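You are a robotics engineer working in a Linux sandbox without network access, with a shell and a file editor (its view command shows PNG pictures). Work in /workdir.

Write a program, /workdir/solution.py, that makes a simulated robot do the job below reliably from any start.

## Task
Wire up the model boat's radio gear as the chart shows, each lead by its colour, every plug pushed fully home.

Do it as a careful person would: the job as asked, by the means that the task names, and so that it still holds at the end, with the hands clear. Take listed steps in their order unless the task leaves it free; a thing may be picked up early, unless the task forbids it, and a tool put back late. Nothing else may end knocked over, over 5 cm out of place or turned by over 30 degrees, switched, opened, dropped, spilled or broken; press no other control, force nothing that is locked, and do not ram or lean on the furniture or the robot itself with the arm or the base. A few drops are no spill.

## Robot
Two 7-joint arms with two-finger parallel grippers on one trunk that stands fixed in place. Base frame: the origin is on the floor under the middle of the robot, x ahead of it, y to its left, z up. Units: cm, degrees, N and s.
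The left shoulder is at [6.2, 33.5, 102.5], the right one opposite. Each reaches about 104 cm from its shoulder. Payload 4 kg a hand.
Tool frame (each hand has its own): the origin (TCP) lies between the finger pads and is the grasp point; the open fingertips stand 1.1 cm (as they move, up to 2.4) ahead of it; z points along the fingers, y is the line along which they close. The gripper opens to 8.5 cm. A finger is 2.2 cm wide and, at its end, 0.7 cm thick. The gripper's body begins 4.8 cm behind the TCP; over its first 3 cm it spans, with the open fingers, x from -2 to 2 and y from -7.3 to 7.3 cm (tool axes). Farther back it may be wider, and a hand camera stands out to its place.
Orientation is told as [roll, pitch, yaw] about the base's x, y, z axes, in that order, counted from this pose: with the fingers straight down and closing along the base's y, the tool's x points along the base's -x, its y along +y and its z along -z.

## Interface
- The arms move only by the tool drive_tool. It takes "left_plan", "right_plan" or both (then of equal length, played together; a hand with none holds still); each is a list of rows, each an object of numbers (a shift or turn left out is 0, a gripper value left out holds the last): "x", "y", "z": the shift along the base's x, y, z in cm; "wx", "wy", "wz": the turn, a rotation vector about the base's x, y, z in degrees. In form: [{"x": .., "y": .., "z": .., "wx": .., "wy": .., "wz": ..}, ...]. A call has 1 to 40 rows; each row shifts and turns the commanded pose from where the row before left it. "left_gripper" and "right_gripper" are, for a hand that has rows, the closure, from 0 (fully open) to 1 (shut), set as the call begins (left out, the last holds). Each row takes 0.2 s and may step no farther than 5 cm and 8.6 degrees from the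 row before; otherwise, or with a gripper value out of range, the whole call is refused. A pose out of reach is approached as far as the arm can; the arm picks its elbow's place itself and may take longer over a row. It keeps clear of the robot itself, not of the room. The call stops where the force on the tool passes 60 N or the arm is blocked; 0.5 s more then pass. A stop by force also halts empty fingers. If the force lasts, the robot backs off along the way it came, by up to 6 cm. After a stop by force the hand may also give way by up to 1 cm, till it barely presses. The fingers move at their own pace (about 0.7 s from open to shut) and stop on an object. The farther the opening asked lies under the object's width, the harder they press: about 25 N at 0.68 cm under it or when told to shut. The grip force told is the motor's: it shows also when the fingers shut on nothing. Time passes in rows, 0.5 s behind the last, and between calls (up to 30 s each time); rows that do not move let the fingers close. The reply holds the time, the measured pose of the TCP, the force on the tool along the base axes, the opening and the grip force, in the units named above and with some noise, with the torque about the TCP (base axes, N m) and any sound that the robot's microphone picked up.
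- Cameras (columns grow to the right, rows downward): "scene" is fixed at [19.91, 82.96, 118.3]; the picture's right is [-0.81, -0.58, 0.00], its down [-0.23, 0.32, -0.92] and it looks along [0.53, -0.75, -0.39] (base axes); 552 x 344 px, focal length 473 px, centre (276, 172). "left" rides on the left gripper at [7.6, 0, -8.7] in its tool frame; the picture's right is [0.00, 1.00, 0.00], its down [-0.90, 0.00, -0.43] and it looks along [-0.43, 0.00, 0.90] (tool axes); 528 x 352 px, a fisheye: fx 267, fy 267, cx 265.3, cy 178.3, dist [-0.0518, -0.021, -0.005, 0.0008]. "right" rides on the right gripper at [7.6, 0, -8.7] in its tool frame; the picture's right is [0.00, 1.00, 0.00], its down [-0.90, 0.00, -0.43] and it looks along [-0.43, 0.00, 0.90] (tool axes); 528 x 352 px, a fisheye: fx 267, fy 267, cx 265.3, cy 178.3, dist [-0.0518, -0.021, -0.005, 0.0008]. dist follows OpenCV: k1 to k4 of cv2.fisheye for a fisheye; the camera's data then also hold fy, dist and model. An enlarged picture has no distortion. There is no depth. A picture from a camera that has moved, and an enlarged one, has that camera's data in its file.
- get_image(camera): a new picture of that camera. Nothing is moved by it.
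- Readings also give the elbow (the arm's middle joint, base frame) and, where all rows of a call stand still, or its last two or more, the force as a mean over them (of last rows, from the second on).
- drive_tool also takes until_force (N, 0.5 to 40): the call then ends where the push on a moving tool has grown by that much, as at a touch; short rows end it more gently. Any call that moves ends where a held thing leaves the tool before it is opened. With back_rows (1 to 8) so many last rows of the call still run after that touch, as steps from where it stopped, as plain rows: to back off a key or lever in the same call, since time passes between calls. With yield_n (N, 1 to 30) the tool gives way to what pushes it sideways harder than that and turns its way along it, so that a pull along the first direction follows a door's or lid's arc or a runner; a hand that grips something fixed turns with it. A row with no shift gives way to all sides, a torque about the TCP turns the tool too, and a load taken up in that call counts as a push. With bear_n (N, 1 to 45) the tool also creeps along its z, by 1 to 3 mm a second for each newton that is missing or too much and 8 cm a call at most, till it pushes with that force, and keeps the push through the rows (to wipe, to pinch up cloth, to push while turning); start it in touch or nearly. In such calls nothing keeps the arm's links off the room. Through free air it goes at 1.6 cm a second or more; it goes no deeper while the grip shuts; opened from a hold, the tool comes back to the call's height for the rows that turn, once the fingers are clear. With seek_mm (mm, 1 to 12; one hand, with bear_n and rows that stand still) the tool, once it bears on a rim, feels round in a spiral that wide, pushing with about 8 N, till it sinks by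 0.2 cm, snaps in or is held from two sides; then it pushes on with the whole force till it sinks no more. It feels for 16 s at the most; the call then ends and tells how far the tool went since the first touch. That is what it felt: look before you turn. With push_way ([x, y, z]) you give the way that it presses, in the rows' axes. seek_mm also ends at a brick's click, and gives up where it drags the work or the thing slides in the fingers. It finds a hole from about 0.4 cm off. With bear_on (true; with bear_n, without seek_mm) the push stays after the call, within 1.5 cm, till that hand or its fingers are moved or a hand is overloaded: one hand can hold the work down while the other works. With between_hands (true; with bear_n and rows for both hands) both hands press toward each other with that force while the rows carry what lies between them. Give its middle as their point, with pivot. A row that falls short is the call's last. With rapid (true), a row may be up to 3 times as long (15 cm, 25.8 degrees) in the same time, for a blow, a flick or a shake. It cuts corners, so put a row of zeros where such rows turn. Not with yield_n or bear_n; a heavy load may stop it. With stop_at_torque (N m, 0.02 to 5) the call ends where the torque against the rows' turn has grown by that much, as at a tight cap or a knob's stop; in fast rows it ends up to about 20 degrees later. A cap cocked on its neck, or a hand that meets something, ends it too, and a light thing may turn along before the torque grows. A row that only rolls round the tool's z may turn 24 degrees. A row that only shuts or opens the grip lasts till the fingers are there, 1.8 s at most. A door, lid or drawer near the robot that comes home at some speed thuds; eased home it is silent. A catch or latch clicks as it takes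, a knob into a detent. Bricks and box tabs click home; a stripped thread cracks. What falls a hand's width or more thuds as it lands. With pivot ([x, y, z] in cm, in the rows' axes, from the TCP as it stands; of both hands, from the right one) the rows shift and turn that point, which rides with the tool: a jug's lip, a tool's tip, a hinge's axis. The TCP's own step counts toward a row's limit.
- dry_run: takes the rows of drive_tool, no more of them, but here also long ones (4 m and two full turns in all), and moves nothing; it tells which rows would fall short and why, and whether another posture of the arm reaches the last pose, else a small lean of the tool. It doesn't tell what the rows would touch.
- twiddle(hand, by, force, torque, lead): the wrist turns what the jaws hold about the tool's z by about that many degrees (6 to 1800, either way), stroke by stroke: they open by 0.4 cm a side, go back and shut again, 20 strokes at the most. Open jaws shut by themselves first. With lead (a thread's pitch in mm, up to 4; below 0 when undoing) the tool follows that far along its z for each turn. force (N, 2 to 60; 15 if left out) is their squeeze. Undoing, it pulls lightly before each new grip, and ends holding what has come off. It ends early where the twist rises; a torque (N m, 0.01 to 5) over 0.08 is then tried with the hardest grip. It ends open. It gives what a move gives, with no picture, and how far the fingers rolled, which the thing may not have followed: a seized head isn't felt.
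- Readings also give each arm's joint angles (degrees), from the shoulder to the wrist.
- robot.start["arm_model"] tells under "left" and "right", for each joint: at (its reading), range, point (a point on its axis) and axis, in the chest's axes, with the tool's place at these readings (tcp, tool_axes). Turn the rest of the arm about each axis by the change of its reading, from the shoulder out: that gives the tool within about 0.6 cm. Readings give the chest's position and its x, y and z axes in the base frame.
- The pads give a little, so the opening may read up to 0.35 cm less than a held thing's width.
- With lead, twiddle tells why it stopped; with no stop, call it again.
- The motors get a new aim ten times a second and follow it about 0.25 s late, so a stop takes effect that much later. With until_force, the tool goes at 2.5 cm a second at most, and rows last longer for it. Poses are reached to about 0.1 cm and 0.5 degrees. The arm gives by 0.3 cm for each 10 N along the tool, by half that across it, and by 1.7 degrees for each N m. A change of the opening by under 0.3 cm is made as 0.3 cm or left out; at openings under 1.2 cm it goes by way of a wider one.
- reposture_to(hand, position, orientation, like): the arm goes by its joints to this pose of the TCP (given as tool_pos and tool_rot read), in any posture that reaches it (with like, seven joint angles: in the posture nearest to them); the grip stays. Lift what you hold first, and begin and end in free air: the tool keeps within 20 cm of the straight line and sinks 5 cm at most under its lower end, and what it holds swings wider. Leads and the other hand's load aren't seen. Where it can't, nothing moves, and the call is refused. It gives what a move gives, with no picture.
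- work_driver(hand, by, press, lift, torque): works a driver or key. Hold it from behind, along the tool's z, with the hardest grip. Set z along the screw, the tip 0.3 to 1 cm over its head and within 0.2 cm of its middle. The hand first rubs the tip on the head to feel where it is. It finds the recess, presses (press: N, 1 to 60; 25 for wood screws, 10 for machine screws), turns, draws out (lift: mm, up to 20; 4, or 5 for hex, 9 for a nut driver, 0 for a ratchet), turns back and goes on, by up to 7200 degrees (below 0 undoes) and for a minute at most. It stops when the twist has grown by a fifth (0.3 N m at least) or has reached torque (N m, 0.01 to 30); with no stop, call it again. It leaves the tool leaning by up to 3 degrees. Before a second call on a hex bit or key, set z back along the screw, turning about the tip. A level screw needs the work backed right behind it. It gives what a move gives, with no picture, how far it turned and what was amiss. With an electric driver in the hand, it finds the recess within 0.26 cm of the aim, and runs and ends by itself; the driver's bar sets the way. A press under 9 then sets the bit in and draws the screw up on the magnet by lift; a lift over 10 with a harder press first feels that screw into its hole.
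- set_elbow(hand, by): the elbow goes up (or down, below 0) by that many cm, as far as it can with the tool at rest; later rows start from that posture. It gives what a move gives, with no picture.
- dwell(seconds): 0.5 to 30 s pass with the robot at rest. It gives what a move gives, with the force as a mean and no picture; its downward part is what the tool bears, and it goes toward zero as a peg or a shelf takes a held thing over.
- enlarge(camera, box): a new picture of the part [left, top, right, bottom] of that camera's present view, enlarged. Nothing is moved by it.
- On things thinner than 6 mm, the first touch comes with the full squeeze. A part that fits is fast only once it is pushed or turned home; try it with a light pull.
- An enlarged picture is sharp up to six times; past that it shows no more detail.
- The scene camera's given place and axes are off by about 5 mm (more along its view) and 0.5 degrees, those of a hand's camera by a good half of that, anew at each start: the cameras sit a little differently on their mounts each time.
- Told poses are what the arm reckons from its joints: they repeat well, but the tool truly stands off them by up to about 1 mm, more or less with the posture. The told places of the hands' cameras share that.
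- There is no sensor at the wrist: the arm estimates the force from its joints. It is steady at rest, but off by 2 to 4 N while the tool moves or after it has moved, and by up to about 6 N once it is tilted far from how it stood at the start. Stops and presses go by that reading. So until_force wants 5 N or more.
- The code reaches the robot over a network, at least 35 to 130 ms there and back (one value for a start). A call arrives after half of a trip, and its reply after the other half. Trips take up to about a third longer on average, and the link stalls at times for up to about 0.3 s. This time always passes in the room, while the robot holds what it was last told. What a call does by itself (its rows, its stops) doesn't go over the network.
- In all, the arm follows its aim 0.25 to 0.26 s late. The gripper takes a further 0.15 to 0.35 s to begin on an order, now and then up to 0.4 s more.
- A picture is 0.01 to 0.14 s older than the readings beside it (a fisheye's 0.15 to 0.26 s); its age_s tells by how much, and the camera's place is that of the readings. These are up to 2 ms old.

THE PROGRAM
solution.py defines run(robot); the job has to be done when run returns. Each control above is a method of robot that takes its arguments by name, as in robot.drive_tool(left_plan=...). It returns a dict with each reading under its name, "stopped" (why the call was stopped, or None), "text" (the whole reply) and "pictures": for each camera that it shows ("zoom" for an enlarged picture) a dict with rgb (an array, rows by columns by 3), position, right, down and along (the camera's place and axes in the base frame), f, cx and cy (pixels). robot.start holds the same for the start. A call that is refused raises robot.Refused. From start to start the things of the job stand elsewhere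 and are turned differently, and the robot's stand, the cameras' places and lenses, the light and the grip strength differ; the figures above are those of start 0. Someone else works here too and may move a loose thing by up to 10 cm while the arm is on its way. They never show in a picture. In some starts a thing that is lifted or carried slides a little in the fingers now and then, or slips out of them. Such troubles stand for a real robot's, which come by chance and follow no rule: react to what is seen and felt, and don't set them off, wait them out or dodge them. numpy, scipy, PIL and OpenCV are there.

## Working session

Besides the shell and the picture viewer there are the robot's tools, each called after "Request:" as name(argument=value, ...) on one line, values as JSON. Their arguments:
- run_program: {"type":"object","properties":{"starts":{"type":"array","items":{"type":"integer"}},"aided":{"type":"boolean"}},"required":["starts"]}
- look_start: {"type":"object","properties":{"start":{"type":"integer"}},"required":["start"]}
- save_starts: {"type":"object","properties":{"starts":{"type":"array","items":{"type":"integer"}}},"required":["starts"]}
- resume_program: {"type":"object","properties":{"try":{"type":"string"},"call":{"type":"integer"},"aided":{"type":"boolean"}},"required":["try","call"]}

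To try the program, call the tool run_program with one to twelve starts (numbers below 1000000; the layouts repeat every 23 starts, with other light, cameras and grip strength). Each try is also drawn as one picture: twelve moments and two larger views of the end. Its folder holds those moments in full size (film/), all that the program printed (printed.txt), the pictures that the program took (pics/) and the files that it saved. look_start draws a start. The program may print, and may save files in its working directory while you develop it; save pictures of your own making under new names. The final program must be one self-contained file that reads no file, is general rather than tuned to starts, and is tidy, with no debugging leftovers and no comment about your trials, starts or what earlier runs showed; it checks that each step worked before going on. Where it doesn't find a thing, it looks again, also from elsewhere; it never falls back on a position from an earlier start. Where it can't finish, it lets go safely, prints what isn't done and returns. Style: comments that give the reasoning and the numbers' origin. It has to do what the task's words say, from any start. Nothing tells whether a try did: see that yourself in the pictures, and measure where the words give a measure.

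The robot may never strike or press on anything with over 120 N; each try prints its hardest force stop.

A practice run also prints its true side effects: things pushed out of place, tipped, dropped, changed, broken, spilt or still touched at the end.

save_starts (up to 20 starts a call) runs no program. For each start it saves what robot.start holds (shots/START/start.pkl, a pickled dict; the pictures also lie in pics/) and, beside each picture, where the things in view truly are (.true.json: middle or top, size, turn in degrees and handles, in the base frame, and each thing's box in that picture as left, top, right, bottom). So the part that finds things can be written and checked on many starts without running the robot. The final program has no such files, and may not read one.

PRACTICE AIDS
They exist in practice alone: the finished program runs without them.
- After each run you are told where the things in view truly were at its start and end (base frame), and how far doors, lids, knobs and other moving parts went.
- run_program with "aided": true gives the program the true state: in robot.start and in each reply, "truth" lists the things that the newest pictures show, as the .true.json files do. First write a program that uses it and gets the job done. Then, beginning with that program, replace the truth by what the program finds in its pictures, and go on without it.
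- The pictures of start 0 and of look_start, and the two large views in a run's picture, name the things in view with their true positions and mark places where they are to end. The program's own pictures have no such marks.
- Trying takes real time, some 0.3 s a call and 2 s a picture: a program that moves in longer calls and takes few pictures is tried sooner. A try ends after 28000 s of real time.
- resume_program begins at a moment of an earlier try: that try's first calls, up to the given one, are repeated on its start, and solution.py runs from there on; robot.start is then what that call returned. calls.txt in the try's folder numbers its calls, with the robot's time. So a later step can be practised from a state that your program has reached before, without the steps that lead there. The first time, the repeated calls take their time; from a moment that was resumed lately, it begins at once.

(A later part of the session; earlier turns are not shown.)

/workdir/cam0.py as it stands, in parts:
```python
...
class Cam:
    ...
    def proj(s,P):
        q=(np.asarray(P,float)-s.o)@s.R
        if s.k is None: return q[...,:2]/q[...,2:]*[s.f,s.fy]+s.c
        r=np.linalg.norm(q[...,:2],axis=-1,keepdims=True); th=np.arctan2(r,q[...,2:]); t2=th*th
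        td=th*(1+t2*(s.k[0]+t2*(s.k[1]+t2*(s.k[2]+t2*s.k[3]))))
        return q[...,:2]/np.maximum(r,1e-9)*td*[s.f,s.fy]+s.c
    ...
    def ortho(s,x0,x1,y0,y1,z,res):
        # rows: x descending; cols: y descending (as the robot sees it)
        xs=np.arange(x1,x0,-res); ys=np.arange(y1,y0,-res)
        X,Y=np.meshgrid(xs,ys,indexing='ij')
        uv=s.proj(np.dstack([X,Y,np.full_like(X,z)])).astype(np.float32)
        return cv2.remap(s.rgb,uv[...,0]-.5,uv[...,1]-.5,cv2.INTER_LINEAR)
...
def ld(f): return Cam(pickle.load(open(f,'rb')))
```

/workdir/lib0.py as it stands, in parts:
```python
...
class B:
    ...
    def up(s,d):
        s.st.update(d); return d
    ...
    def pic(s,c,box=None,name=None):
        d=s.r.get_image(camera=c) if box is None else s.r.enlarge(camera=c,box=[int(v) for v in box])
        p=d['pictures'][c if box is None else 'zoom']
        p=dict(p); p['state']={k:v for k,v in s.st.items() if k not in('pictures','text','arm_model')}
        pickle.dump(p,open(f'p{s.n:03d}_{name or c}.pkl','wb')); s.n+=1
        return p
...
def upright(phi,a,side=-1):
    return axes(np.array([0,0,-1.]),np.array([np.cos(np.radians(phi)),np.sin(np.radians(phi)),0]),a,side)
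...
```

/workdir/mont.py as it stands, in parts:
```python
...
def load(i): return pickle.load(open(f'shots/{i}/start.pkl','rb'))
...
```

View /workdir/v/a.png

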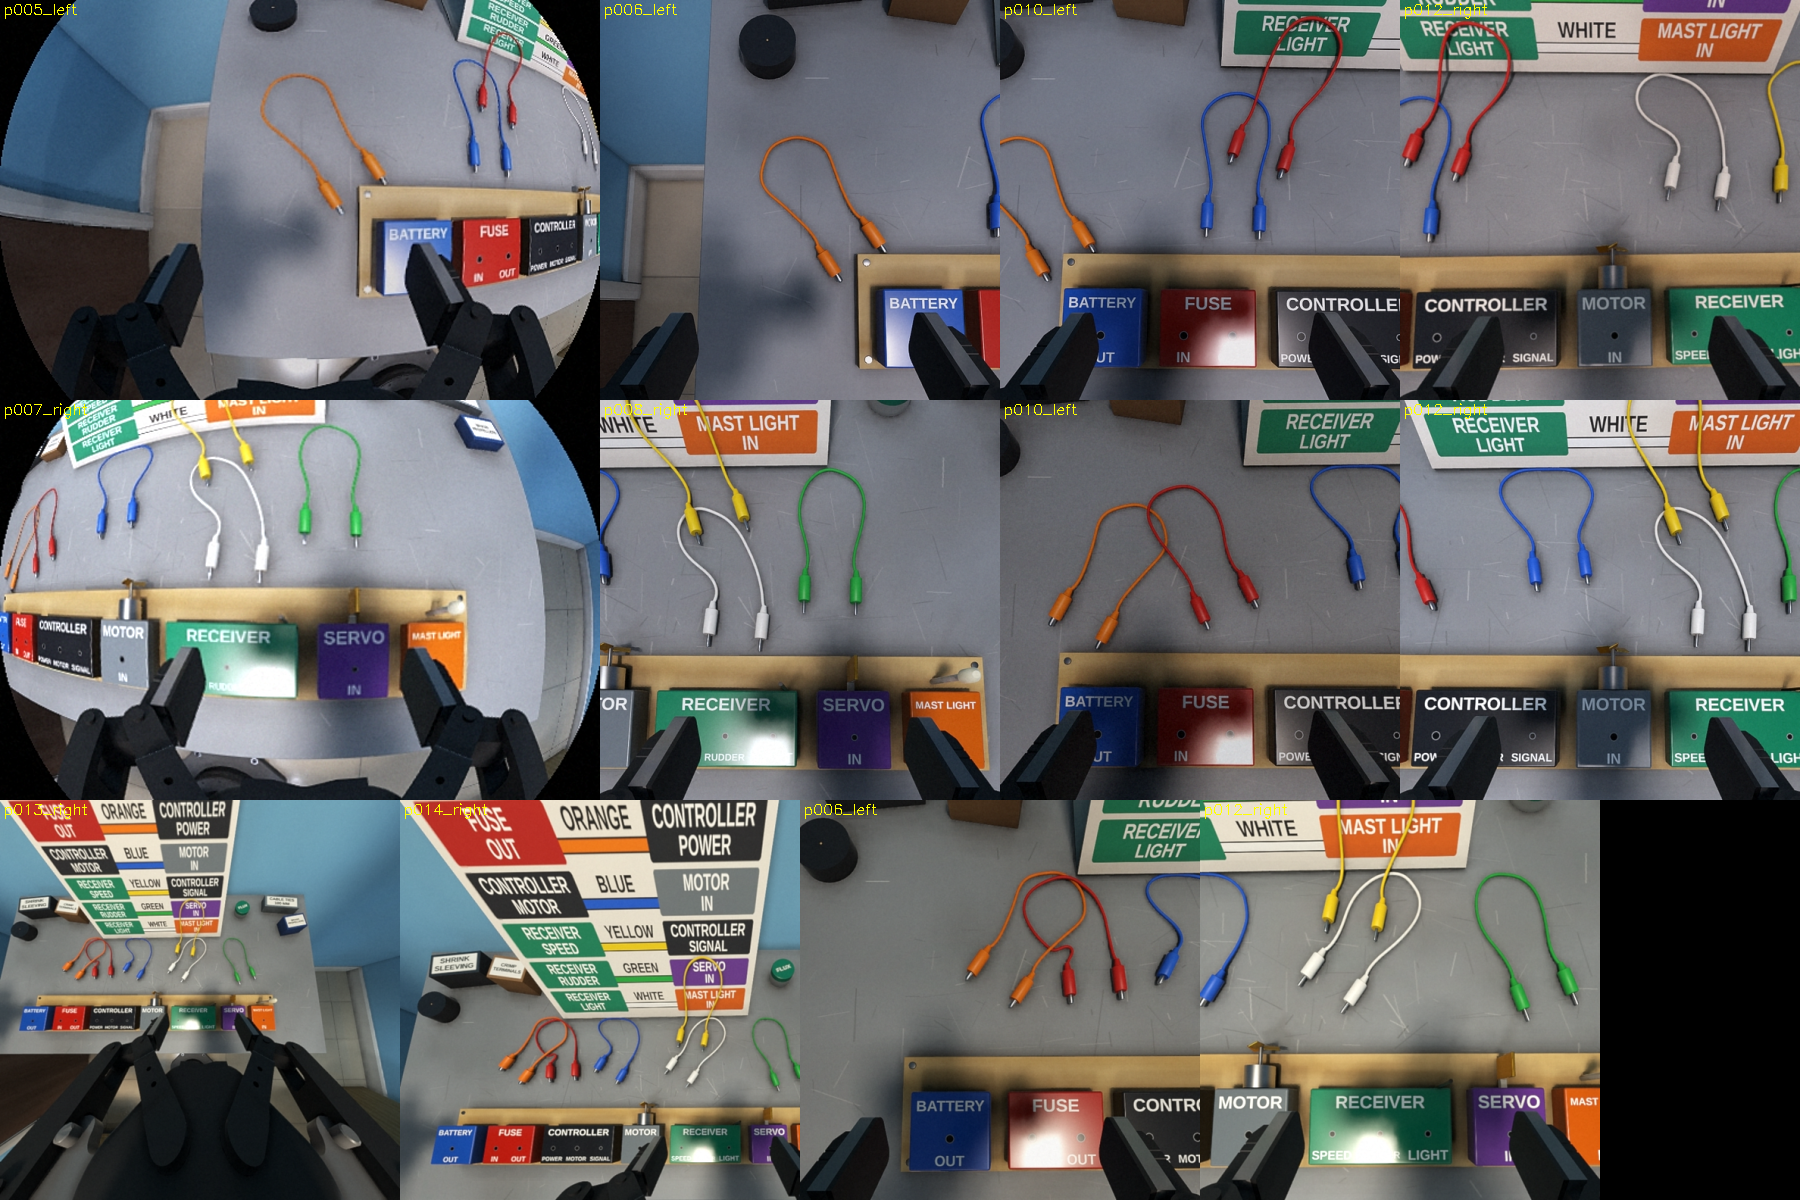

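```bash
cd /workdir; cat > truth.py <<'E'
import json,numpy as np
def plugs(i):
    seen={}
    for c in ['scene','left','right']:
        for t in json.load(open(f'shots/{i%23}/pics/000_{c}.true.json'))['things']:
            if 'plug' in t['name']: seen[(t['name'],tuple(t['centre']))]=t
    out=[]
    for (n,c),t in seen.items():
        p=np.radians(t['yaw']-90); u=np.array([np.cos(p),np.sin(p),0])
        out.append((n.split()[0],np.array([c[0],c[1],74.65])-u*(0.1 if t['size'][2]<4.8 else 0.3),u))
    return out
E
cat > m3.py <<'E'
from cam0 import *
import glob,truth
import collections
S=collections.defaultdict(list)
plot=np.full((600,1440,3),30,np.uint8)
for i in range(12):
    for k in (2,4,6,8,10,12):
        c=ld(glob.glob(f'runs/008_start{i}/p{k:03d}*')[0])
        g=np.dstack(np.meshgrid(np.arange(70,88,.5),np.arange(-50,50,.5))).reshape(-1,2)
        uv=c.proj(np.c_[g,np.full(len(g),74)]); ok=((uv>0)&(uv<527)).all(1)
        px=c.rgb[uv[ok,1].astype(int),uv[ok,0].astype(int)].astype(float)
        w=np.median(px/px.mean(1,keepdims=True),0); 
        if k in(6,8): print(i,k,np.round(w,2),np.percentile(px.mean(1),[5,50,95]).round(),end=' | ')
        im=(c.rgb/w).astype(np.float32)/255
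        hsv=cv2.cvtColor(im,cv2.COLOR_RGB2HSV)
        for n,P,u in truth.plugs(i):
            s=np.cross(u,[0,0,1])
            pts=np.array([P+a*u+b*s for a in(-.8,0,.8) for b in(-.3,0,.3)])
            uv=c.proj(pts)
            if ((uv>0)&(uv<[527,400])).all():
                v=hsv[uv[:,1].astype(int),uv[:,0].astype(int)]; v[:,0]=(v[:,0]+40)%360-40
                S[n]+=list(v)
    print()
for n,v in S.items(): print(n,len(v),np.percentile(v,[1,5,50,95,99],axis=0).T.round(2).tolist())
E
python3 m3.py
```

```text
0 6 [1.01 1.01 0.98] [ 89. 136. 149.] | 0 8 [1.   1.01 0.99] [ 76. 118. 130.] | 
1 6 [0.97 1.01 1.02] [ 77. 103. 120.] | 1 8 [1.01 1.01 0.98] [ 78. 104. 119.] | 
2 6 [0.94 0.97 1.08] [ 99. 121. 134.] | 2 8 [0.93 0.98 1.09] [ 84. 124. 133.] | 
3 6 [1.01 0.99 1.  ] [106. 140. 158.] | 3 8 [0.97 1.   1.02] [116. 150. 169.] | 
4 6 [1.02 1.   0.98] [ 92. 137. 148.] | 4 8 [1.04 1.   0.96] [ 96. 135. 147.] | 
5 6 [1.01 1.02 0.97] [ 84. 128. 139.] | 5 8 [1.03 1.02 0.94] [ 94. 128. 138.] | 
6 6 [0.99 0.99 1.02] [ 71.  97. 109.] | 6 8 [0.97 0.99 1.05] [ 92. 126. 137.] | 
7 6 [1.   0.99 1.01] [ 94. 140. 150.] | 7 8 [1.03 0.99 0.98] [ 74. 132. 143.] | 
8 6 [1.01 1.01 0.98] [ 77. 112. 122.] | 8 8 [1.   1.02 0.98] [ 97. 134. 150.] | 
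9 6 [1.06 0.99 0.94] [110. 135. 148.] | 9 8 [1.06 1.   0.94] [102. 137. 150.] | 
10 6 [1.02 1.   0.97] [ 84. 125. 135.] | 10 8 [1.04 1.01 0.96] [ 83. 125. 139.] | 
11 6 [0.95 0.97 1.08] [ 95. 117. 132.] | 11 8 [1.01 0.98 1.02] [ 84. 117. 129.] | 
red 414 [[-26.04, -2.61, 2.09, 4.58, 32.06], [0.02, 0.11, 0.79, 0.85, 0.86], [0.13, 0.25, 0.65, 0.81, 0.87]]
orange 360 [[13.26, 19.83, 25.47, 29.4, 30.51], [0.07, 0.26, 0.84, 0.91, 0.92], [0.19, 0.33, 0.77, 0.93, 0.95]]
blue 405 [[7.72, 218.38, 221.46, 226.43, 245.67], [0.01, 0.04, 0.74, 0.82, 0.83], [0.17, 0.27, 0.68, 0.89, 0.94]]
yellow 423 [[40.88, 46.36, 49.93, 52.04, 53.6], [0.2, 0.59, 0.83, 0.88, 0.89], [0.4, 0.54, 0.81, 0.95, 0.99]]
green 324 [[108.97, 122.36, 128.37, 130.79, 132.11], [0.09, 0.44, 0.69, 0.75, 0.76], [0.27, 0.37, 0.58, 0.72, 0.76]]/workdir/m3.py:12: RuntimeWarning: invalid value encountered in divide
  w=np.median(px/px.mean(1,keepdims=True),0);
```

```bash
cd /workdir; cat > m4.py <<'E'
from cam0 import *
import glob,truth
np.set_printoptions(precision=2,suppress=True,linewidth=200)
SY=np.array([34.35,26.9,22.5,16.2,11.8,7.4,0,-7.5,-11.9,-16.3,-23.6,-32.1]); SZ=np.array([78.3,77.8,77.8,77.8,77.8,77.8,78.3,77.5,77.5,77.5,78.1,77.8])
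MODS=[(34.35,3.2,221),(24.7,4.3,2),(-11.9,6.5,150),(-23.6,3.2,275),(-32.1,3.2,22)]
def coarse(cams):
    best=None
    g=np.array([(x,m[0]+f*m[1],m[2]) for m in MODS for x in np.linspace(-2.4,3.2,5) for f in np.linspace(-.9,.9,5)])
    maps=[]
    for c in cams:
        hsv=cv2.cvtColor(c.rgb.astype(np.float32)/255,cv2.COLOR_RGB2HSV); maps.append(hsv)
    def sc(Q):
        co,si=np.cos(Q[:,2:3]),np.sin(Q[:,2:3])
        P=np.dstack([Q[:,:1]+co*g[:,0]-si*g[:,1],Q[:,1:2]+si*g[:,0]+co*g[:,1],np.full((len(Q),len(g)),77.9)])
        tot=0
        for c,h in zip(cams,maps):
            uv=c.proj(P).astype(np.float32)
            v=cv2.remap(h,uv[...,0]-.5,uv[...,1]-.5,cv2.INTER_NEAREST)
            tot=tot+((np.abs((v[...,0]-g[:,2]+180)%360-180)<14)&(v[...,1]>.5)&(v[...,2]>.15)).mean(1)
        return tot
    Q=np.array([(x,y,a) for x in np.arange(52,72,1.) for y in np.arange(-20,25,1.) for a in np.radians([-6,-3,0,3,6])])
    q=Q[sc(Q).argmax()]
    Q=q+np.array([(x,y,a) for x in np.arange(-1,1.1,.2) for y in np.arange(-1,1.1,.2) for a in np.radians(np.arange(-2,2.1,.5))])
    s=sc(Q); w=s>s.max()*.97
    return Q[w].mean(0),s.max()
rows=[]
if __name__=='__main__':
  for i in range(12):
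    R=f'runs/008_start{i}/'
    C={k:ld(glob.glob(R+f'p{k:03d}*')[0]) for k in range(15)}
    q,s=coarse([C[k] for k in(1,3,5,7,9,11)])
    print(i,q[:2],np.degrees(q[2]).round(2),round(s,2))
    if i in (1,4,6,9):
      for ks in((2,4),(6,8),(10,12)):
        r=[]
        for y,z in zip(SY,SZ):
            P=np.array([q[0]-np.sin(q[2])*y,q[1]+y,z])
            c=min([C[k] for k in ks],key=lambda c:abs(c.o[1]-P[1]))
            r.append(c.ortho(P[0]-1,P[0]+.999,P[1]-1,P[1]+.999,z,.025))
        rows.append(np.hstack(r))
  cv2.imwrite('v/a.png',np.vstack(rows)[:,:,::-1])
E
python3 m4.py
```

```text
0 [61.21 10.65] -0.06 3.3
1 [61.26  1.  ] 0.14 3.22
2 [61.08 -8.84] -0.28 2.9
3 [60.9   1.12] -0.25 3.3
4 [61.1  5.9] -0.02 3.17
5 [61.14 -4.36] -0.22 3.09
6 [61.27 -9.13] -0.33 3.12
7 [61.09 10.63] -0.08 3.29
8 [61.14  5.66] -0.29 3.26
9 [61.04 -4.09] -0.11 3.3
10 [61.1   5.93] -0.42 3.27
11 [61.19 -8.86] 0.14 3.1
```

View /workdir/v/a.png

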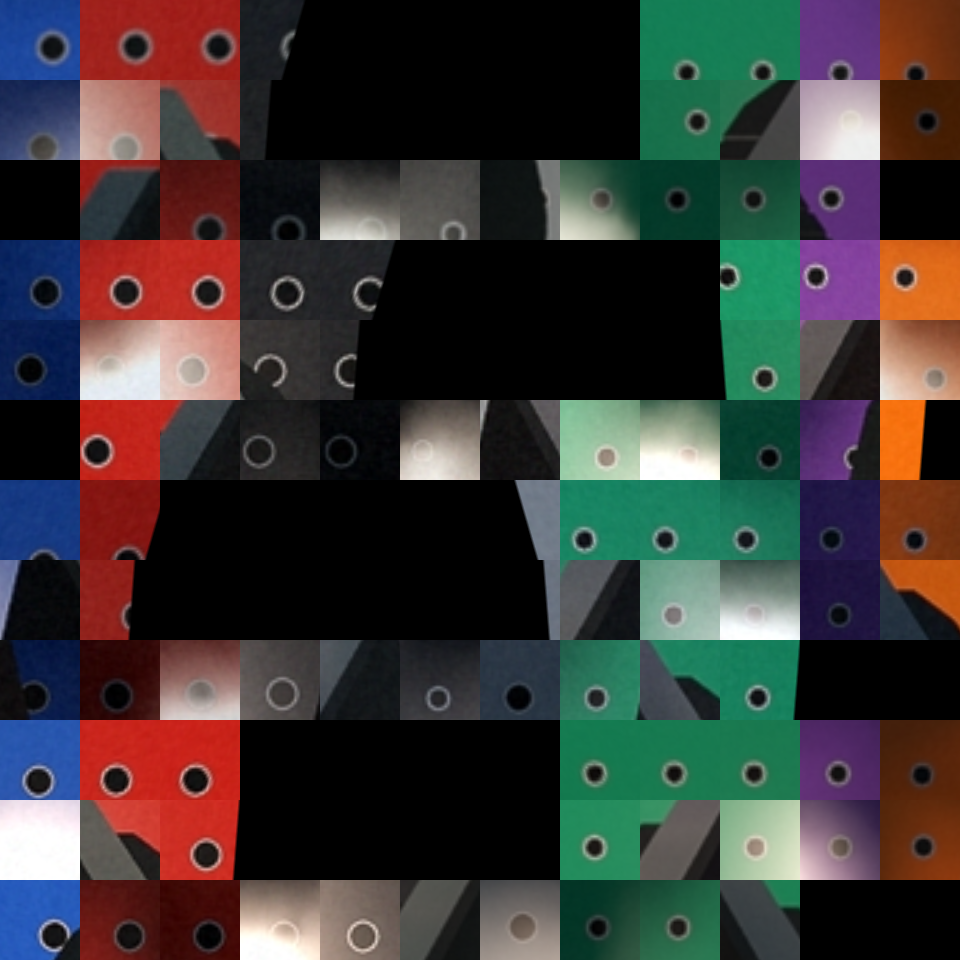

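```bash
cd /workdir; cat > e4.py <<'E'
def run(robot):
    b=B(robot); h='left'
    np.set_printoptions(precision=2,suppress=True)
    b.up(robot.dwell(seconds=.5))
    R=upright(0,5)
    def show(d,t): print(t,d['clock'],d['left_tool_pos'],d['left_tool_rot'],d['left_force'],d['left_finger_gap'],d['left_finger_force'],d['stopped'],[l for l in d['text'].split('\n') if not l.startswith(('left','right','chest','clock'))],[t['centre'] for t in d['truth'] if t['name']=='red plug'][0])
    for g in (.95,.985):
        show(b.up(robot.drive_tool(left_plan=[{}],left_gripper=g)),'grip')
    for dx,dy in ((0,0),(.2,0),(-.25,.2)):
        for _ in range(2): b.up(robot.drive_tool(left_plan=b.rows(h,[58.99+dx,37.78+dy,81.2],R)))
        d=b.up(robot.drive_tool(left_plan=[{}]*3,bear_n=26,seek_mm=4,push_way=[0,0,-1])); show(d,'seek')
        b.pic(h,[235,200,305,290])
        d=b.up(robot.dwell(seconds=.5)); show(d,'dw')
        for i in range(2):
            d=b.up(robot.drive_tool(left_plan=[dict(z=.25)]*(1+i)+[{},{}])); show(d,'up')
        b.up(robot.drive_tool(left_plan=[dict(z=.5)]*3))
E
cat lib0.py e4.py > solution.py
```

```text
(no output)
```

Request:
resume_program(try="runs/005_start0", call=16, aided=true)

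```text
start 0: the program ran to its end; ended at 63 s after 27 calls; force stops 0; side effects: red lead a is still touched; picture: runs/009_start0/film.png
truly, at the start (base frame, cm): red lead middle [84.5, 35.9, 74.2]; red plug middle [75.3, 37.2, 74.6], turned -81.0 degrees; red plug middle [76.2, 31.7, 74.6], turned -81.0 degrees; orange lead middle [81.6, 45.1, 74.2]; orange plug middle [72.5, 47.4, 74.6], turned -87.0 degrees; orange plug middle [72.8, 41.8, 74.6], turned -87.0 degrees; blue lead middle [85.1, 23.4, 74.2]; blue plug middle [76.0, 26.9, 74.6], turned -75.0 degrees; blue plug middle [77.4, 21.6, 74.6], turned -75.0 degrees; yellow lead middle [87.5, -5.6, 74.2]; yellow plug middle [79.5, -2.0, 74.6], turned -63.0 degrees; yellow plug middle [82.0, -6.9, 74.6], turned -63.0 degrees; green lead middle [82.8, -16.4, 74.2]; green plug middle [73.2, -16.1, 74.6], turned -75.0 degrees; green plug middle [74.7, -21.4, 74.6], turned -75.0 degrees; white lead middle [84.9, 12.0, 74.2]
truly, at the end (base frame, cm): red lead middle [67.5, 40.0, 78.6]; red plug middle [60.8, 37.8, 81.4], turned -89.0 degrees; red plug middle [74.3, 30.6, 74.7], turned 21.0 degrees; orange lead middle [81.6, 45.1, 74.2]; orange plug middle [72.5, 47.4, 74.6], turned -87.0 degrees; orange plug middle [72.8, 41.8, 74.7], turned -87.0 degrees; blue lead middle [85.1, 23.4, 74.2]; blue plug middle [76.0, 26.9, 74.7], turned -75.0 degrees; blue plug middle [77.4, 21.6, 74.6], turned -75.0 degrees; yellow lead middle [87.5, -5.6, 74.2]; yellow plug middle [79.5, -2.0, 74.6], turned -63.0 degrees; yellow plug middle [82.0, -6.9, 74.6], turned -63.0 degrees; green lead middle [82.8, -16.4, 74.2]; green plug middle [73.2, -16.1, 74.6], turned -75.0 degrees; green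 plug middle [74.7, -21.4, 74.6], turned -75.0 degrees; white lead middle [84.9, 12.0, 74.2]
grip 26.7 [59.03, 38.08, 82.95] [0.4, 85.0, -179.7] [1.3, -1.9, 0.2] 1.29 24.8 None [] [60.9, 38.1, 82.4]
grip 27.5 [59.03, 38.07, 82.95] [0.4, 85.0, -179.7] [1.4, -1.9, 0.1] 1.29 24.4 None [] [60.9, 38.1, 82.4]
seek 33.7 [58.87, 37.78, 79.41] [179.6, 89.4, -0.4] [0.8, 1.1, 1.0] 1.29 24.6 stopped in row 3 (left hand): it sank and bears again, or is held from two sides; the commanded pose is now the measured one ['the left tool went since the first touch: [-0.08, 0.0, -0.97]', 'heard: snap', 'stopped in row 3 (left hand): it sank and bears again, or is held from two sides; the commanded pose is now the measured one'] [60.8, 37.8, 79.1]
dw 35.0 [58.87, 37.78, 79.41] [179.5, 89.4, -0.5] [-0.1, 0.9, 1.2] 1.29 25.1 None [] [60.8, 37.8, 79.1]
up 36.2 [58.88, 37.78, 79.42] [178.9, 89.7, -1.1] [0.8, 1.0, -5.6] 1.29 25.2 None [] [60.8, 37.8, 79.1]
up 37.7 [58.88, 37.79, 80.24] [178.3, 89.2, -1.6] [-1.0, 0.0, 2.7] 1.29 24.8 None ['heard: pop'] [60.8, 37.8, 80.0]
seek 45.2 [58.95, 37.76, 79.38] [-152.8, 89.8, 27.9] [0.0, 0.3, 1.6] 1.29 24.5 stopped in row 3 (left hand): it sank and bears again, or is held from two sides; the commanded pose is now the measured one ['the left tool went since the first touch: [-0.2, 0.0, -1.01]', 'heard: snap', 'stopped in row 3 (left hand): it sank and bears again, or is held from two sides; the commanded pose is now the measured one'] [60.8, 37.8, 79.1]
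dw 46.5 [58.94, 37.76, 79.38] [-156.6, 89.7, 24.2] [0.7, -0.4, 5.9] 1.29 24.1 None [] [60.8, 37.8, 79.1]
up 47.7 [58.95, 37.76, 79.39] [-134.5, 89.9, 46.3] [0.8, -1.7, -5.3] 1.29 24.9 None [] [60.8, 37.8, 79.1]
up 49.2 [58.96, 37.76, 80.21] [-164.3, 89.4, 16.5] [-1.2, -1.4, 2.4] 1.29 24.4 None ['heard: pop'] [60.8, 37.8, 80.0]
seek 58.0 [58.98, 37.83, 79.34] [100.8, 89.6, -79.9] [-0.8, -2.1, 0.8] 1.29 24.5 stopped in row 3 (left hand): it sank and bears again, or is held from two sides; the commanded pose is now the measured one ['the left tool went since the first touch: [0.23, -0.07, -1.11]', 'heard: snap', 'stopped in row 3 (left hand): it sank and bears again, or is held from two sides; the commanded pose is now the measured one'] [60.8, 37.8, 79.1]
dw 59.2 [58.98, 37.83, 79.34] [100.8, 89.6, -79.9] [-0.8, -2.5, 0.5] 1.29 24.7 None [] [60.8, 37.8, 79.1]
up 60.5 [58.99, 37.83, 79.35] [58.8, 89.5, -122.0] [-2.2, -3.7, -6.1] 1.29 24.9 None [] [60.8, 37.8, 79.1]
up 61.9 [58.99, 37.83, 80.18] [120.5, 89.5, -60.3] [0.0, -2.7, 2.9] 1.29 24.7 None ['heard: pop'] [60.8, 37.8, 80.0]
```

```bash
cd /workdir; head -8 runs/009_start0/printed.txt
```

```text
grip 26.7 [59.03, 38.08, 82.95] [0.4, 85.0, -179.7] [1.3, -1.9, 0.2] 1.29 24.8 None [] [60.9, 38.1, 82.4]
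grip 27.5 [59.03, 38.07, 82.95] [0.4, 85.0, -179.7] [1.4, -1.9, 0.1] 1.29 24.4 None [] [60.9, 38.1, 82.4]
seek 33.7 [58.87, 37.78, 79.41] [179.6, 89.4, -0.4] [0.8, 1.1, 1.0] 1.29 24.6 stopped in row 3 (left hand): it sank and bears again, or is held from two sides; the commanded pose is now the measured one ['the left tool went since the first touch: [-0.08, 0.0, -0.97]', 'heard: snap', 'stopped in row 3 (left hand): it sank and bears again, or is held from two sides; the commanded pose is now the measured one'] [60.8, 37.8, 79.1]
dw 35.0 [58.87, 37.78, 79.41] [179.5, 89.4, -0.5] [-0.1, 0.9, 1.2] 1.29 25.1 None [] [60.8, 37.8, 79.1]
up 36.2 [58.88, 37.78, 79.42] [178.9, 89.7, -1.1] [0.8, 1.0, -5.6] 1.29 25.2 None [] [60.8, 37.8, 79.1]
up 37.7 [58.88, 37.79, 80.24] [178.3, 89.2, -1.6] [-1.0, 0.0, 2.7] 1.29 24.8 None ['heard: pop'] [60.8, 37.8, 80.0]
seek 45.2 [58.95, 37.76, 79.38] [-152.8, 89.8, 27.9] [0.0, 0.3, 1.6] 1.29 24.5 stopped in row 3 (left hand): it sank and bears again, or is held from two sides; the commanded pose is now the measured one ['the left tool went since the first touch: [-0.2, 0.0, -1.01]', 'heard: snap', 'stopped in row 3 (left hand): it sank and bears again, or is held from two sides; the commanded pose is now the measured one'] [60.8, 37.8, 79.1]
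dw 46.5 [58.94, 37.76, 79.38] [-156.6, 89.7, 24.2] [0.7, -0.4, 5.9] 1.29 24.1 None [] [60.8, 37.8, 79.1]
```

```bash
mkdir -p /workdir/src; cd /workdir; cat > src/a_head.py <<'E'
"""Wire the model boat's radio gear: six leads, twelve plugs, twelve upright sockets.

The plugs lie flat and the sockets face up.  A hand therefore takes a plug from
above, with its camera on the cord's side, and swings forward by a right angle: the
pin then points down and the camera sees pin and socket between the fingers.

Units: cm, degrees, N.  Places are in the base frame unless said otherwise.
"""
import cv2
import numpy as np
from scipy.optimize import least_squares
from scipy.spatial.transform import Rotation

# ---------------------------------------------------------------- the gear

# The wiring chart, row by row.
CHART = {
    "red": ("BATTERY OUT", "FUSE IN"),
    "orange": ("FUSE OUT", "CONTROLLER POWER"),
    "blue": ("CONTROLLER MOTOR", "MOTOR IN"),
    "yellow": ("RECEIVER SPEED", "CONTROLLER SIGNAL"),
    "green": ("RECEIVER RUDDER", "SERVO IN"),
    "white": ("RECEIVER LIGHT", "MAST LIGHT IN"),
}
POWER_LEADS = ("red", "orange", "blue")  # thick, short pins; the others have thin, long ones

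# The board's own frame has its origin on the table under MOTOR IN, y along the row of
# sockets toward the battery and x toward the back.  Its measures are triangulated from
# close pictures.  Sockets: y, height.
SOCKETS = {
    "BATTERY OUT": (34.35, 4.3), "FUSE IN": (26.9, 3.8), "FUSE OUT": (22.5, 3.8),
    "CONTROLLER POWER": (16.2, 3.8), "CONTROLLER MOTOR": (11.8, 3.8),
    "CONTROLLER SIGNAL": (7.4, 3.8), "MOTOR IN": (0.0, 4.3), "RECEIVER SPEED": (-7.5, 3.5),
    "RECEIVER RUDDER": (-11.9, 3.5), "RECEIVER LIGHT": (-16.3, 3.5),
    "SERVO IN": (-23.6, 4.1), "MAST LIGHT IN": (-32.1, 3.8),
}
LEAD_OF = {socket: colour for colour, pair in CHART.items() for socket in pair}
# Modules: middle y, half width, height, hue (None for the black and the grey one).
MODULES = [(34.35, 3.2, 4.3, 221), (24.7, 4.3, 3.8, 2), (11.8, 6.5, 3.8, None), (0.0, 3.2, 4.3, None),
           (-11.9, 6.5, 3.5, 150), (-23.6, 3.2, 4.1, 275), (-32.1, 3.2, 3.8, 22)]
MODULE_X = (-2.8, 3.6)
HOLE_RADIUS = {True: 0.325, False: 0.235}  # to the bright ring; power, signal

# ---------------------------------------------------------------- the hand

HANDS = ("left", "right")
SIDE = {"left": 1, "right": -1}
UP = np.array([0.0, 0.0, 1.0])
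CAMERA_AT = np.array([7.6, 0.0, -8.7])  # tool frame
CAMERA_ALONG = np.array([-0.43, 0.0, 0.903])
WRIST_TO_TCP = 31.0  # from the arm model
ARM_LENGTH = 72.8    # shoulder to wrist is 73.5 when stretched; keep a little bend


def unit(v):
    return v / np.linalg.norm(v, axis=-1, keepdims=True)


def wrap(angle):
    return (angle + 180.0) % 360.0 - 180.0


def heading(angle):
    """Level unit vector(s) at this angle from the x axis."""
    a = np.radians(angle)
    return np.stack([np.cos(a), np.sin(a), np.zeros_like(a)], -1)


def bearing(v):
    return np.degrees(np.arctan2(v[..., 1], v[..., 0]))


def ramp(x, low, high):
    return np.clip((x - low) / (high - low), 0.0, 1.0)


def tool_axes(yaw, lean):
    """Tool axes (columns) with the jaws closing level.

    At lean 0 the fingers point down and the camera stands out toward `yaw`;
    at lean 90 the fingers point toward `yaw` and the camera is on top.
    """
    ahead, a = heading(yaw), np.radians(lean)
    x = np.cos(a) * ahead + np.sin(a) * UP
    z = np.sin(a) * ahead - np.cos(a) * UP
    return np.stack([x, np.cross(z, x), z], 1)


def closure(gap):
    """Gripper value for an opening: it reads 8.5 at 0, 0.77 at 0.9, and is linear between."""
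    return float(np.interp(gap, [0.0, 0.77, 1.68, 4.27, 8.5], [1.0, 0.9, 0.8, 0.5, 0.0]))


class Setback(Exception):
    """A step did not work out; the job goes on from a fresh look."""

E
cat > src/b_view.py <<'E'

# ---------------------------------------------------------------- pictures

class View:
    """A picture and its camera.  `mount` corrects the told place: shift and turn in camera axes."""

    def __init__(self, picture, mount=np.zeros(6)):
        self.rgb = np.asarray(picture["rgb"])
        self.told_at = np.array(picture["position"], float)
        axes = np.array([picture["right"], picture["down"], picture["along"]], float).T
        self.told_axes = Rotation.from_matrix(axes).as_matrix()
        self.focal = np.array([picture["f"], picture.get("fy", picture["f"])], float)
        self.middle = np.array([picture["cx"], picture["cy"]], float)
        self.fisheye = np.array(picture["dist"]) if picture.get("model") == "fisheye" else None
        self.maps = {}
        self.set_mount(mount)

    def set_mount(self, mount):
        self.at = self.told_at + self.told_axes @ mount[:3]
        self.axes = self.told_axes @ Rotation.from_rotvec(mount[3:], degrees=True).as_matrix()

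    def project(self, points):
        q = (np.asarray(points, float) - self.at) @ self.axes
        if self.fisheye is None:
            return q[..., :2] / np.maximum(q[..., 2:], 1e-3) * self.focal + self.middle
        off = np.maximum(np.linalg.norm(q[..., :2], axis=-1, keepdims=True), 1e-9)
        angle = np.minimum(np.arctan2(off, q[..., 2:]), 1.4)
        bent = angle * np.polyval(np.r_[self.fisheye[::-1], 1.0], angle ** 2)
        return q[..., :2] / off * bent * self.focal + self.middle

    def sees(self, points, margin=3):
        pixel = self.project(points)
        return ((pixel > margin) & (pixel < np.array(self.rgb.shape[1::-1]) - margin)).all(-1)

    def sample(self, image, points):
        """Values of `image` at a 2-D array of points in space (pixel centres lie at +0.5)."""
        pixel = (self.project(points) - 0.5).astype(np.float32)
        return cv2.remap(image, pixel, None, cv2.INTER_LINEAR, borderMode=cv2.BORDER_REPLICATE)

    def slide(self, point, height):
        """Move a point along its line of sight to this height."""
        way = point - self.at
        return self.at + way * (height - self.at[2]) / way[..., 2:]


def level_grid(middle, half, step):
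    """Square grid of points round `middle`: first index along x, second along y."""
    d = np.arange(-round(half / step), round(half / step) + 1) * step
    return middle + np.stack(np.broadcast_arrays(d[:, None], d[None, :], 0.0), -1)


def find_hole(view, near, radius, within):
    """Middle of the socket nearest to the look of one, on the level of `near`; None if unsure.

    A socket is a dark disc in a thin bright ring.  That step from dark to bright survives
    shadow, the black module and most glare, so it is all that is asked for.
    """
    step = 0.02
    if not view.sees(near, 12):
        return None
    grid = level_grid(near, within + 0.5, step)
    grey = np.log(view.rgb.astype(np.float32).mean(2) + 12.0)
    patch = cv2.GaussianBlur(view.sample(grey, grid), (0, 0), 1.0)
    rays = heading(np.arange(0.0, 360.0, 11.25))[:, :2]
    n, edge = len(patch), int(0.5 / step)

    def shifted(offset):
        i, j = np.rint(offset / step).astype(int) + edge
        return patch[i:i + n - 2 * edge, j:j + n - 2 * edge]

    rise = np.stack([shifted(r * (radius + 0.025)) - shifted(r * (radius - 0.07)) for r in rays])
    score = np.minimum(rise, 0.25).mean(0) + np.minimum(np.percentile(rise, 25, axis=0), 0.25)
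    middle = np.array(np.unravel_index(score.argmax(), score.shape), float) + edge
    # Fit a circle to the steepest rise on each ray, twice, leaving out hidden parts.
    along = np.arange(radius - 0.14, radius + 0.1, 0.005) / step
    for _ in range(2):
        at = (middle + rays[:, None] * along[None, :, None]).astype(np.float32)
        slope = np.diff(cv2.remap(patch, at[..., 1], at[..., 0], cv2.INTER_CUBIC), axis=1)
        slope = cv2.GaussianBlur(slope, (9, 1), 2.0)
        found = (along[slope.argmax(1)] + along[1:][slope.argmax(1)]) / 2
        design, good = np.c_[rays, np.ones(len(rays))], slope.max(1) > 0.003
        for limit in (0.06, 0.035, 0.025):
            if good.sum() < 20:
                return None
            fit = np.linalg.lstsq(design[good], found[good], rcond=None)[0]
            good = (np.abs(design @ fit - found) < limit / step) & (slope.max(1) > 0.003)
        middle += fit[:2]
    if good.sum() < 22 or abs(fit[2] * step - radius + 0.02) > 0.055:
        return None
    return grid[0, 0] + np.r_[middle * step, 0.0]


class Board:
    """Where the board stands: its origin and its turn about the vertical."""

    def __init__(self, pose):
        self.pose = np.array(pose, float)
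        self.origin, self.yaw, self.table = self.pose[:3], self.pose[3], self.pose[2]
        self.axes = Rotation.from_euler("z", self.yaw, degrees=True).as_matrix()

    def to_base(self, points):
        return np.asarray(points, float) @ self.axes.T + self.origin

    def to_board(self, points):
        return (points - self.origin) @ self.axes

    def socket(self, name):
        return self.to_base([0.0, *SOCKETS[name]])


def find_board(views):
    """Rough pose of the board from the five coloured module tops; None if they are not seen."""
    tops = [(x, y + f * half, top, hue) for y, half, top, hue in MODULES if hue is not None
            for x in np.linspace(MODULE_X[0] + 0.4, MODULE_X[1] - 0.4, 4) for f in np.linspace(-0.9, 0.9, 4)]
    tops = np.array(tops)
    colours = [cv2.cvtColor(v.rgb.astype(np.float32) / 255, cv2.COLOR_RGB2HSV) for v in views]

    def share_seen(poses):
        points = (poses[:, None, :3] + heading(poses[:, 3])[:, None] * tops[:, :1]
                  + heading(poses[:, 3] + 90)[:, None] * tops[:, 1:2] + UP * tops[:, 2:3])
        hits = []
        for view, hsv in zip(views, colours):
            pixel = (view.project(points) - 0.5).astype(np.float32)
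            h, s, v = cv2.split(cv2.remap(hsv, pixel, None, cv2.INTER_NEAREST))
            hits.append((np.abs(wrap(h - tops[:, 3])) < 14) & (s > 0.5) & (v > 0.15))
        return np.mean(hits, (0, 2))

    def lattice(*axes):
        return np.stack(np.meshgrid(*axes), -1).reshape(-1, 4)

    # Anywhere before the robot, at the height of a table, about square to the robot.
    poses = lattice(np.arange(48, 76, 2.0), np.arange(-26, 27, 2.0), np.arange(68, 81, 3.0), np.arange(-12, 13, 4.0))
    for size in (1.0, 0.4, 0.2):
        best = poses[share_seen(poses).argmax()]
        d = np.arange(-3, 4) * size
        poses = best + lattice(d, d, d, d)
    share = share_seen(poses)
    return Board(poses[share > 0.97 * share.max()].mean(0)) if share.max() > 0.3 else None


def calibrate(shots, board):
    """Fit the board's pose and both cameras' mounts to the sockets seen in (hand, view) pairs.

    The mounts are told to about 3 mm and 0.3 degrees only, which is more than a hole's radius.
    Returns the board, the mounts and, for each hand, the number of views that bear them out.
    """
    guess = np.r_[board.pose, np.zeros(12)]
    prior = np.r_[np.full(4, 2.0), np.tile([0.4, 0.4, 0.4, 0.4, 0.4, 0.4], 2)]

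    def apply(x):
        for hand, view in shots:
            view.set_mount(x[4 + 6 * HANDS.index(hand):][:6])
        return Board(x[:4])

    def misses(x, seen):
        """How far each line of sight passes from its socket, in the picture's two directions."""
        placed = apply(x)
        return np.array([(v.project(placed.socket(name)) - pixel) / v.focal * depth
                         for _, v, name, pixel, depth in seen])

    x, seen = guess, []
    for within in (1.2, 0.5):
        board, seen = apply(x), []
        for hand, view in shots:
            for name in SOCKETS:
                hole = find_hole(view, board.socket(name), HOLE_RADIUS[LEAD_OF[name] in POWER_LEADS], within)
                if hole is not None:
                    seen.append((hand, view, name, view.project(hole), np.linalg.norm(hole - view.at)))
        if len(seen) < 8:
            return board, dict.fromkeys(HANDS, np.zeros(6)), dict.fromkeys(HANDS, 0)
        # Told poses are good to about 1 mm, so that is the scale of an honest miss.
        x = least_squares(lambda x: np.r_[misses(x, seen).ravel() / 0.1, (x - guess) / prior], x, loss="soft_l1").x
    good = np.linalg.norm(misses(x, seen), axis=1) < 0.25
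    note("calib", np.round(x, 2), len(seen), good.sum(), np.sqrt((misses(x, seen)[good] ** 2).mean()).round(3))  #DBG
    keep("calib", dict(x=x, seen=[(h, v.told_at, v.told_axes, v.focal, v.middle, n, p, d) for h, v, n, p, d in seen]))  #DBG
    counts = {h: len({id(s[1]) for s, ok in zip(seen, good) if ok and s[0] == h}) for h in HANDS}
    return apply(x), dict(zip(HANDS, x[4:].reshape(2, 6))), counts

E
cat > src/d_arms.py <<'E'

# ---------------------------------------------------------------- moving

class Arms:
    """The robot's controls, with the latest readings.

    A pose is (TCP, yaw, lean), see tool_axes.  Yaw is not wrapped: it counts from the posture
    in which the last joint is in the middle of its range, so a move never winds it past its end.
    """

    def __init__(self, robot):
        self.robot = robot
        self.reading = dict(robot.start)
        self.mounts = dict.fromkeys(HANDS, np.zeros(6))
        self.heard = []
        self.shoulder, self.yaw = {}, {}
        chest, chest_axes = np.array(self.reading["chest position"]), np.array(self.reading["chest axes"])
        for hand in HANDS:
            model = robot.start["arm_model"][hand]
            self.shoulder[hand] = chest + np.array(model["point"][1]) @ chest_axes
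            # With the fingers down the last joint's axis is upright, and it adds to the yaw.
            self.yaw[hand] = model["at"][6] * np.sign(model["axis"][6][2])
            self.yaw[hand] = self.pose(hand)[1]

    def call(self, control, **arguments):
        try:
            reply = getattr(self.robot, control)(**arguments)
        except self.robot.Refused as refusal:
            raise Setback(f"{control} was refused: {refusal}")
        self.reading.update(reply)
        self.heard += [line[6:].strip() for line in reply["text"].splitlines() if line.startswith("heard:")]
        for hand in HANDS:
            self.yaw[hand] = self.pose(hand)[1]
        trace(control, arguments, reply)  #DBG
        return reply

    def tcp(self, hand):
        return np.array(self.reading[hand + "_tool_pos"], float)

    def axes(self, hand):
        turn = Rotation.from_euler("xyz", self.reading[hand + "_tool_rot"], degrees=True)
        return turn.as_matrix() @ np.diag([-1.0, 1.0, -1.0])

    def gap(self, hand):
        return self.reading[hand + "_finger_gap"]

    def pose(self, hand):
        axes = self.axes(hand)
        yaw = self.yaw[hand] + wrap(bearing(axes[:, 1]) + 90 - self.yaw[hand])
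        return self.tcp(hand), yaw, np.degrees(np.arctan2(axes[:, 2] @ heading(yaw), -axes[2, 2]))

    def rows(self, hand, poses, step, point):
        """Rows through these poses, on which `point` (tool frame) goes along straight lines."""
        rows = []
        last, at, axes = self.pose(hand), self.tcp(hand), self.axes(hand)
        for pose in poses:
            ends = [np.r_[p[0] + tool_axes(*p[1:]) @ point, p[1:]] for p in (last, pose)]
            span = ends[1] - ends[0]
            count = int(max(1, np.ceil(np.linalg.norm(span[:3]) / step), np.ceil(np.linalg.norm(span[3:]) / 7.0)))
            for k in range(1, count + 1):
                now = ends[0] + span * k / count
                next_axes = tool_axes(*now[3:])
                next_at = now[:3] - next_axes @ point
                turn = Rotation.from_matrix(next_axes @ axes.T).as_rotvec(degrees=True)
                rows.append(np.r_[next_at - at, turn])
                at, axes = next_at, next_axes
            last = pose
        # The first row also takes up any roll that the hand has; split it if that makes it too long.
        if np.linalg.norm(rows[0][3:]) > 8.5:
            parts = int(np.ceil(np.linalg.norm(rows[0][3:]) / 8.0))
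            rows[:1] = [rows[0] / parts] * parts
        return [dict(zip(("x", "y", "z", "wx", "wy", "wz"), map(float, row))) for row in rows]

    def move(self, paths, gap=None, step=3.5, point=np.zeros(3), **options):
        """Drive the hands along their paths ({hand: poses}); returns why it stopped, or None.

        Two still rows at the end let the hand come to rest, since a picture is up to 0.26 s old.
        """
        plans = {hand: self.rows(hand, poses, step, point) for hand, poses in paths.items()}
        length = max(map(len, plans.values())) + 2
        for first in range(0, length, 40):
            arguments = {hand + "_plan": (rows + [{}] * length)[first:min(first + 40, length)]
                         for hand, rows in plans.items()}
            if gap is not None:
                arguments.update({hand + "_gripper": closure(gap) for hand in plans})
            stopped = self.call("drive_tool", **arguments, **options)["stopped"]
            if stopped:
                return stopped
        return None

    def go(self, hand, *poses, **options):
        """Move one hand through free air, and see that it arrived."""
        stopped = self.move({hand: poses}, **options)
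        at, yaw, lean = self.pose(hand)
        if stopped or np.linalg.norm(at - poses[-1][0]) > 0.8 or np.hypot(yaw - poses[-1][1], lean - poses[-1][2]) > 4:
            raise Setback(f"the {hand} hand did not get there ({stopped or 'out of reach'})")

    def grip(self, hand, gap):
        self.call("drive_tool", **{hand + "_plan": [{}], hand + "_gripper": closure(gap)})

    def picture(self, camera, box=None):
        reply = self.call("get_image", camera=camera) if box is None else self.call("enlarge", camera=camera, box=box)
        return View(reply["pictures"][camera if box is None else "zoom"], self.mounts.get(camera, np.zeros(6)))


def looking_at(target, distance, yaw, lean):
    """The pose from which a hand's camera has `target` in the middle of its picture."""
    return target - tool_axes(yaw, lean) @ (CAMERA_AT + distance * CAMERA_ALONG), yaw, lean

E
cat > src/dbg.py <<'E'

# ======================================================================= development only
import pickle as _pickle, time as _time
_LOG = open("log.txt", "w")
_N = [0]
_T0 = _time.time()
np.set_printoptions(precision=2, suppress=True, linewidth=220)
def note(*a):
    print(f"[{_N[0]}]", *a, file=_LOG, flush=True)
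def keep(name, obj):
    _pickle.dump(obj, open(f"k{_N[0]:03d}_{name}.pkl", "wb"))
def trace(control, arguments, reply):
    _N[0] += 1
    if control in ("get_image", "enlarge"):
        return
    for h in HANDS:
        if h + "_plan" in arguments or arguments.get("hand") == h:
            extra = [l for l in reply["text"].splitlines() if l.startswith(("heard", "the "))]
            print(f"  <{_N[0]}> {reply['clock']} {control[:5]} {h[0]} n={len(arguments.get(h + '_plan', []))}", reply[h + "_tool_pos"], reply[h + "_tool_rot"], "F", reply[h + "_force"], "g", reply[h + "_finger_gap"], reply[h + "_finger_force"],
                  "J", [int(j) for j in reply[h + "_joint angles"]], "el", int(reply[h + "_elbow"][2]), (reply["stopped"] or "")[:90], extra or "", file=_LOG, flush=True)
E
cat > src/t_cal.py <<'E'
def run(robot):
    arms = Arms(robot)
    arms.move({h: [(np.array([52.0, 26.0 * SIDE[h], 102.0]), arms.yaw[h], 0.0)] for h in HANDS}, gap=8.5)
    board = find_board([View(robot.start["pictures"]["scene"])] + [arms.picture(h) for h in HANDS])
    note("board", board.pose, arms.yaw)
    shots = []
    turn = {h: np.sign(arms.yaw[h]) for h in HANDS}
    for yaw, lean, y in ((175, 0, 24), (115, 0, 22), (55, 10, 20), (-55, 5, 20), (0, 0, 26), (0, 45, 24), (0, 65, 22)):
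        arms.move({h: [looking_at(board.to_base([0, y * SIDE[h], 4]), 27, yaw * turn[h], lean)] for h in HANDS})
        shots += [(h, arms.picture(h, [140, 30, 390, 280])) for h in HANDS]
    for y in (5, -5):
        h = "left" if y > 0 else "right"
        o = "right" if y > 0 else "left"
        arms.move({h: [looking_at(board.to_base([0, y, 4]), 27, 0, 50)], o: [looking_at(board.to_base([0, -8 * y, 4]), 27, 0, 50)]})
        shots += [(h, arms.picture(h, [140, 30, 390, 280]))]
    t = _time.time()
    board, mounts, counts = calibrate(shots, board)
    note(counts, _time.time() - t)
E
cat > build.sh <<'E'
#!/bin/bash
# build.sh tailfile : development build
cd /workdir; cat src/[a-z]_*.py 2>/dev/null >/dev/null
cat $(ls src/[a-s]_*.py) src/dbg.py $1 > solution.py; python3 -m py_compile solution.py
E
chmod +x build.sh; ./build.sh src/t_cal.py
```

```text
(no output)
```

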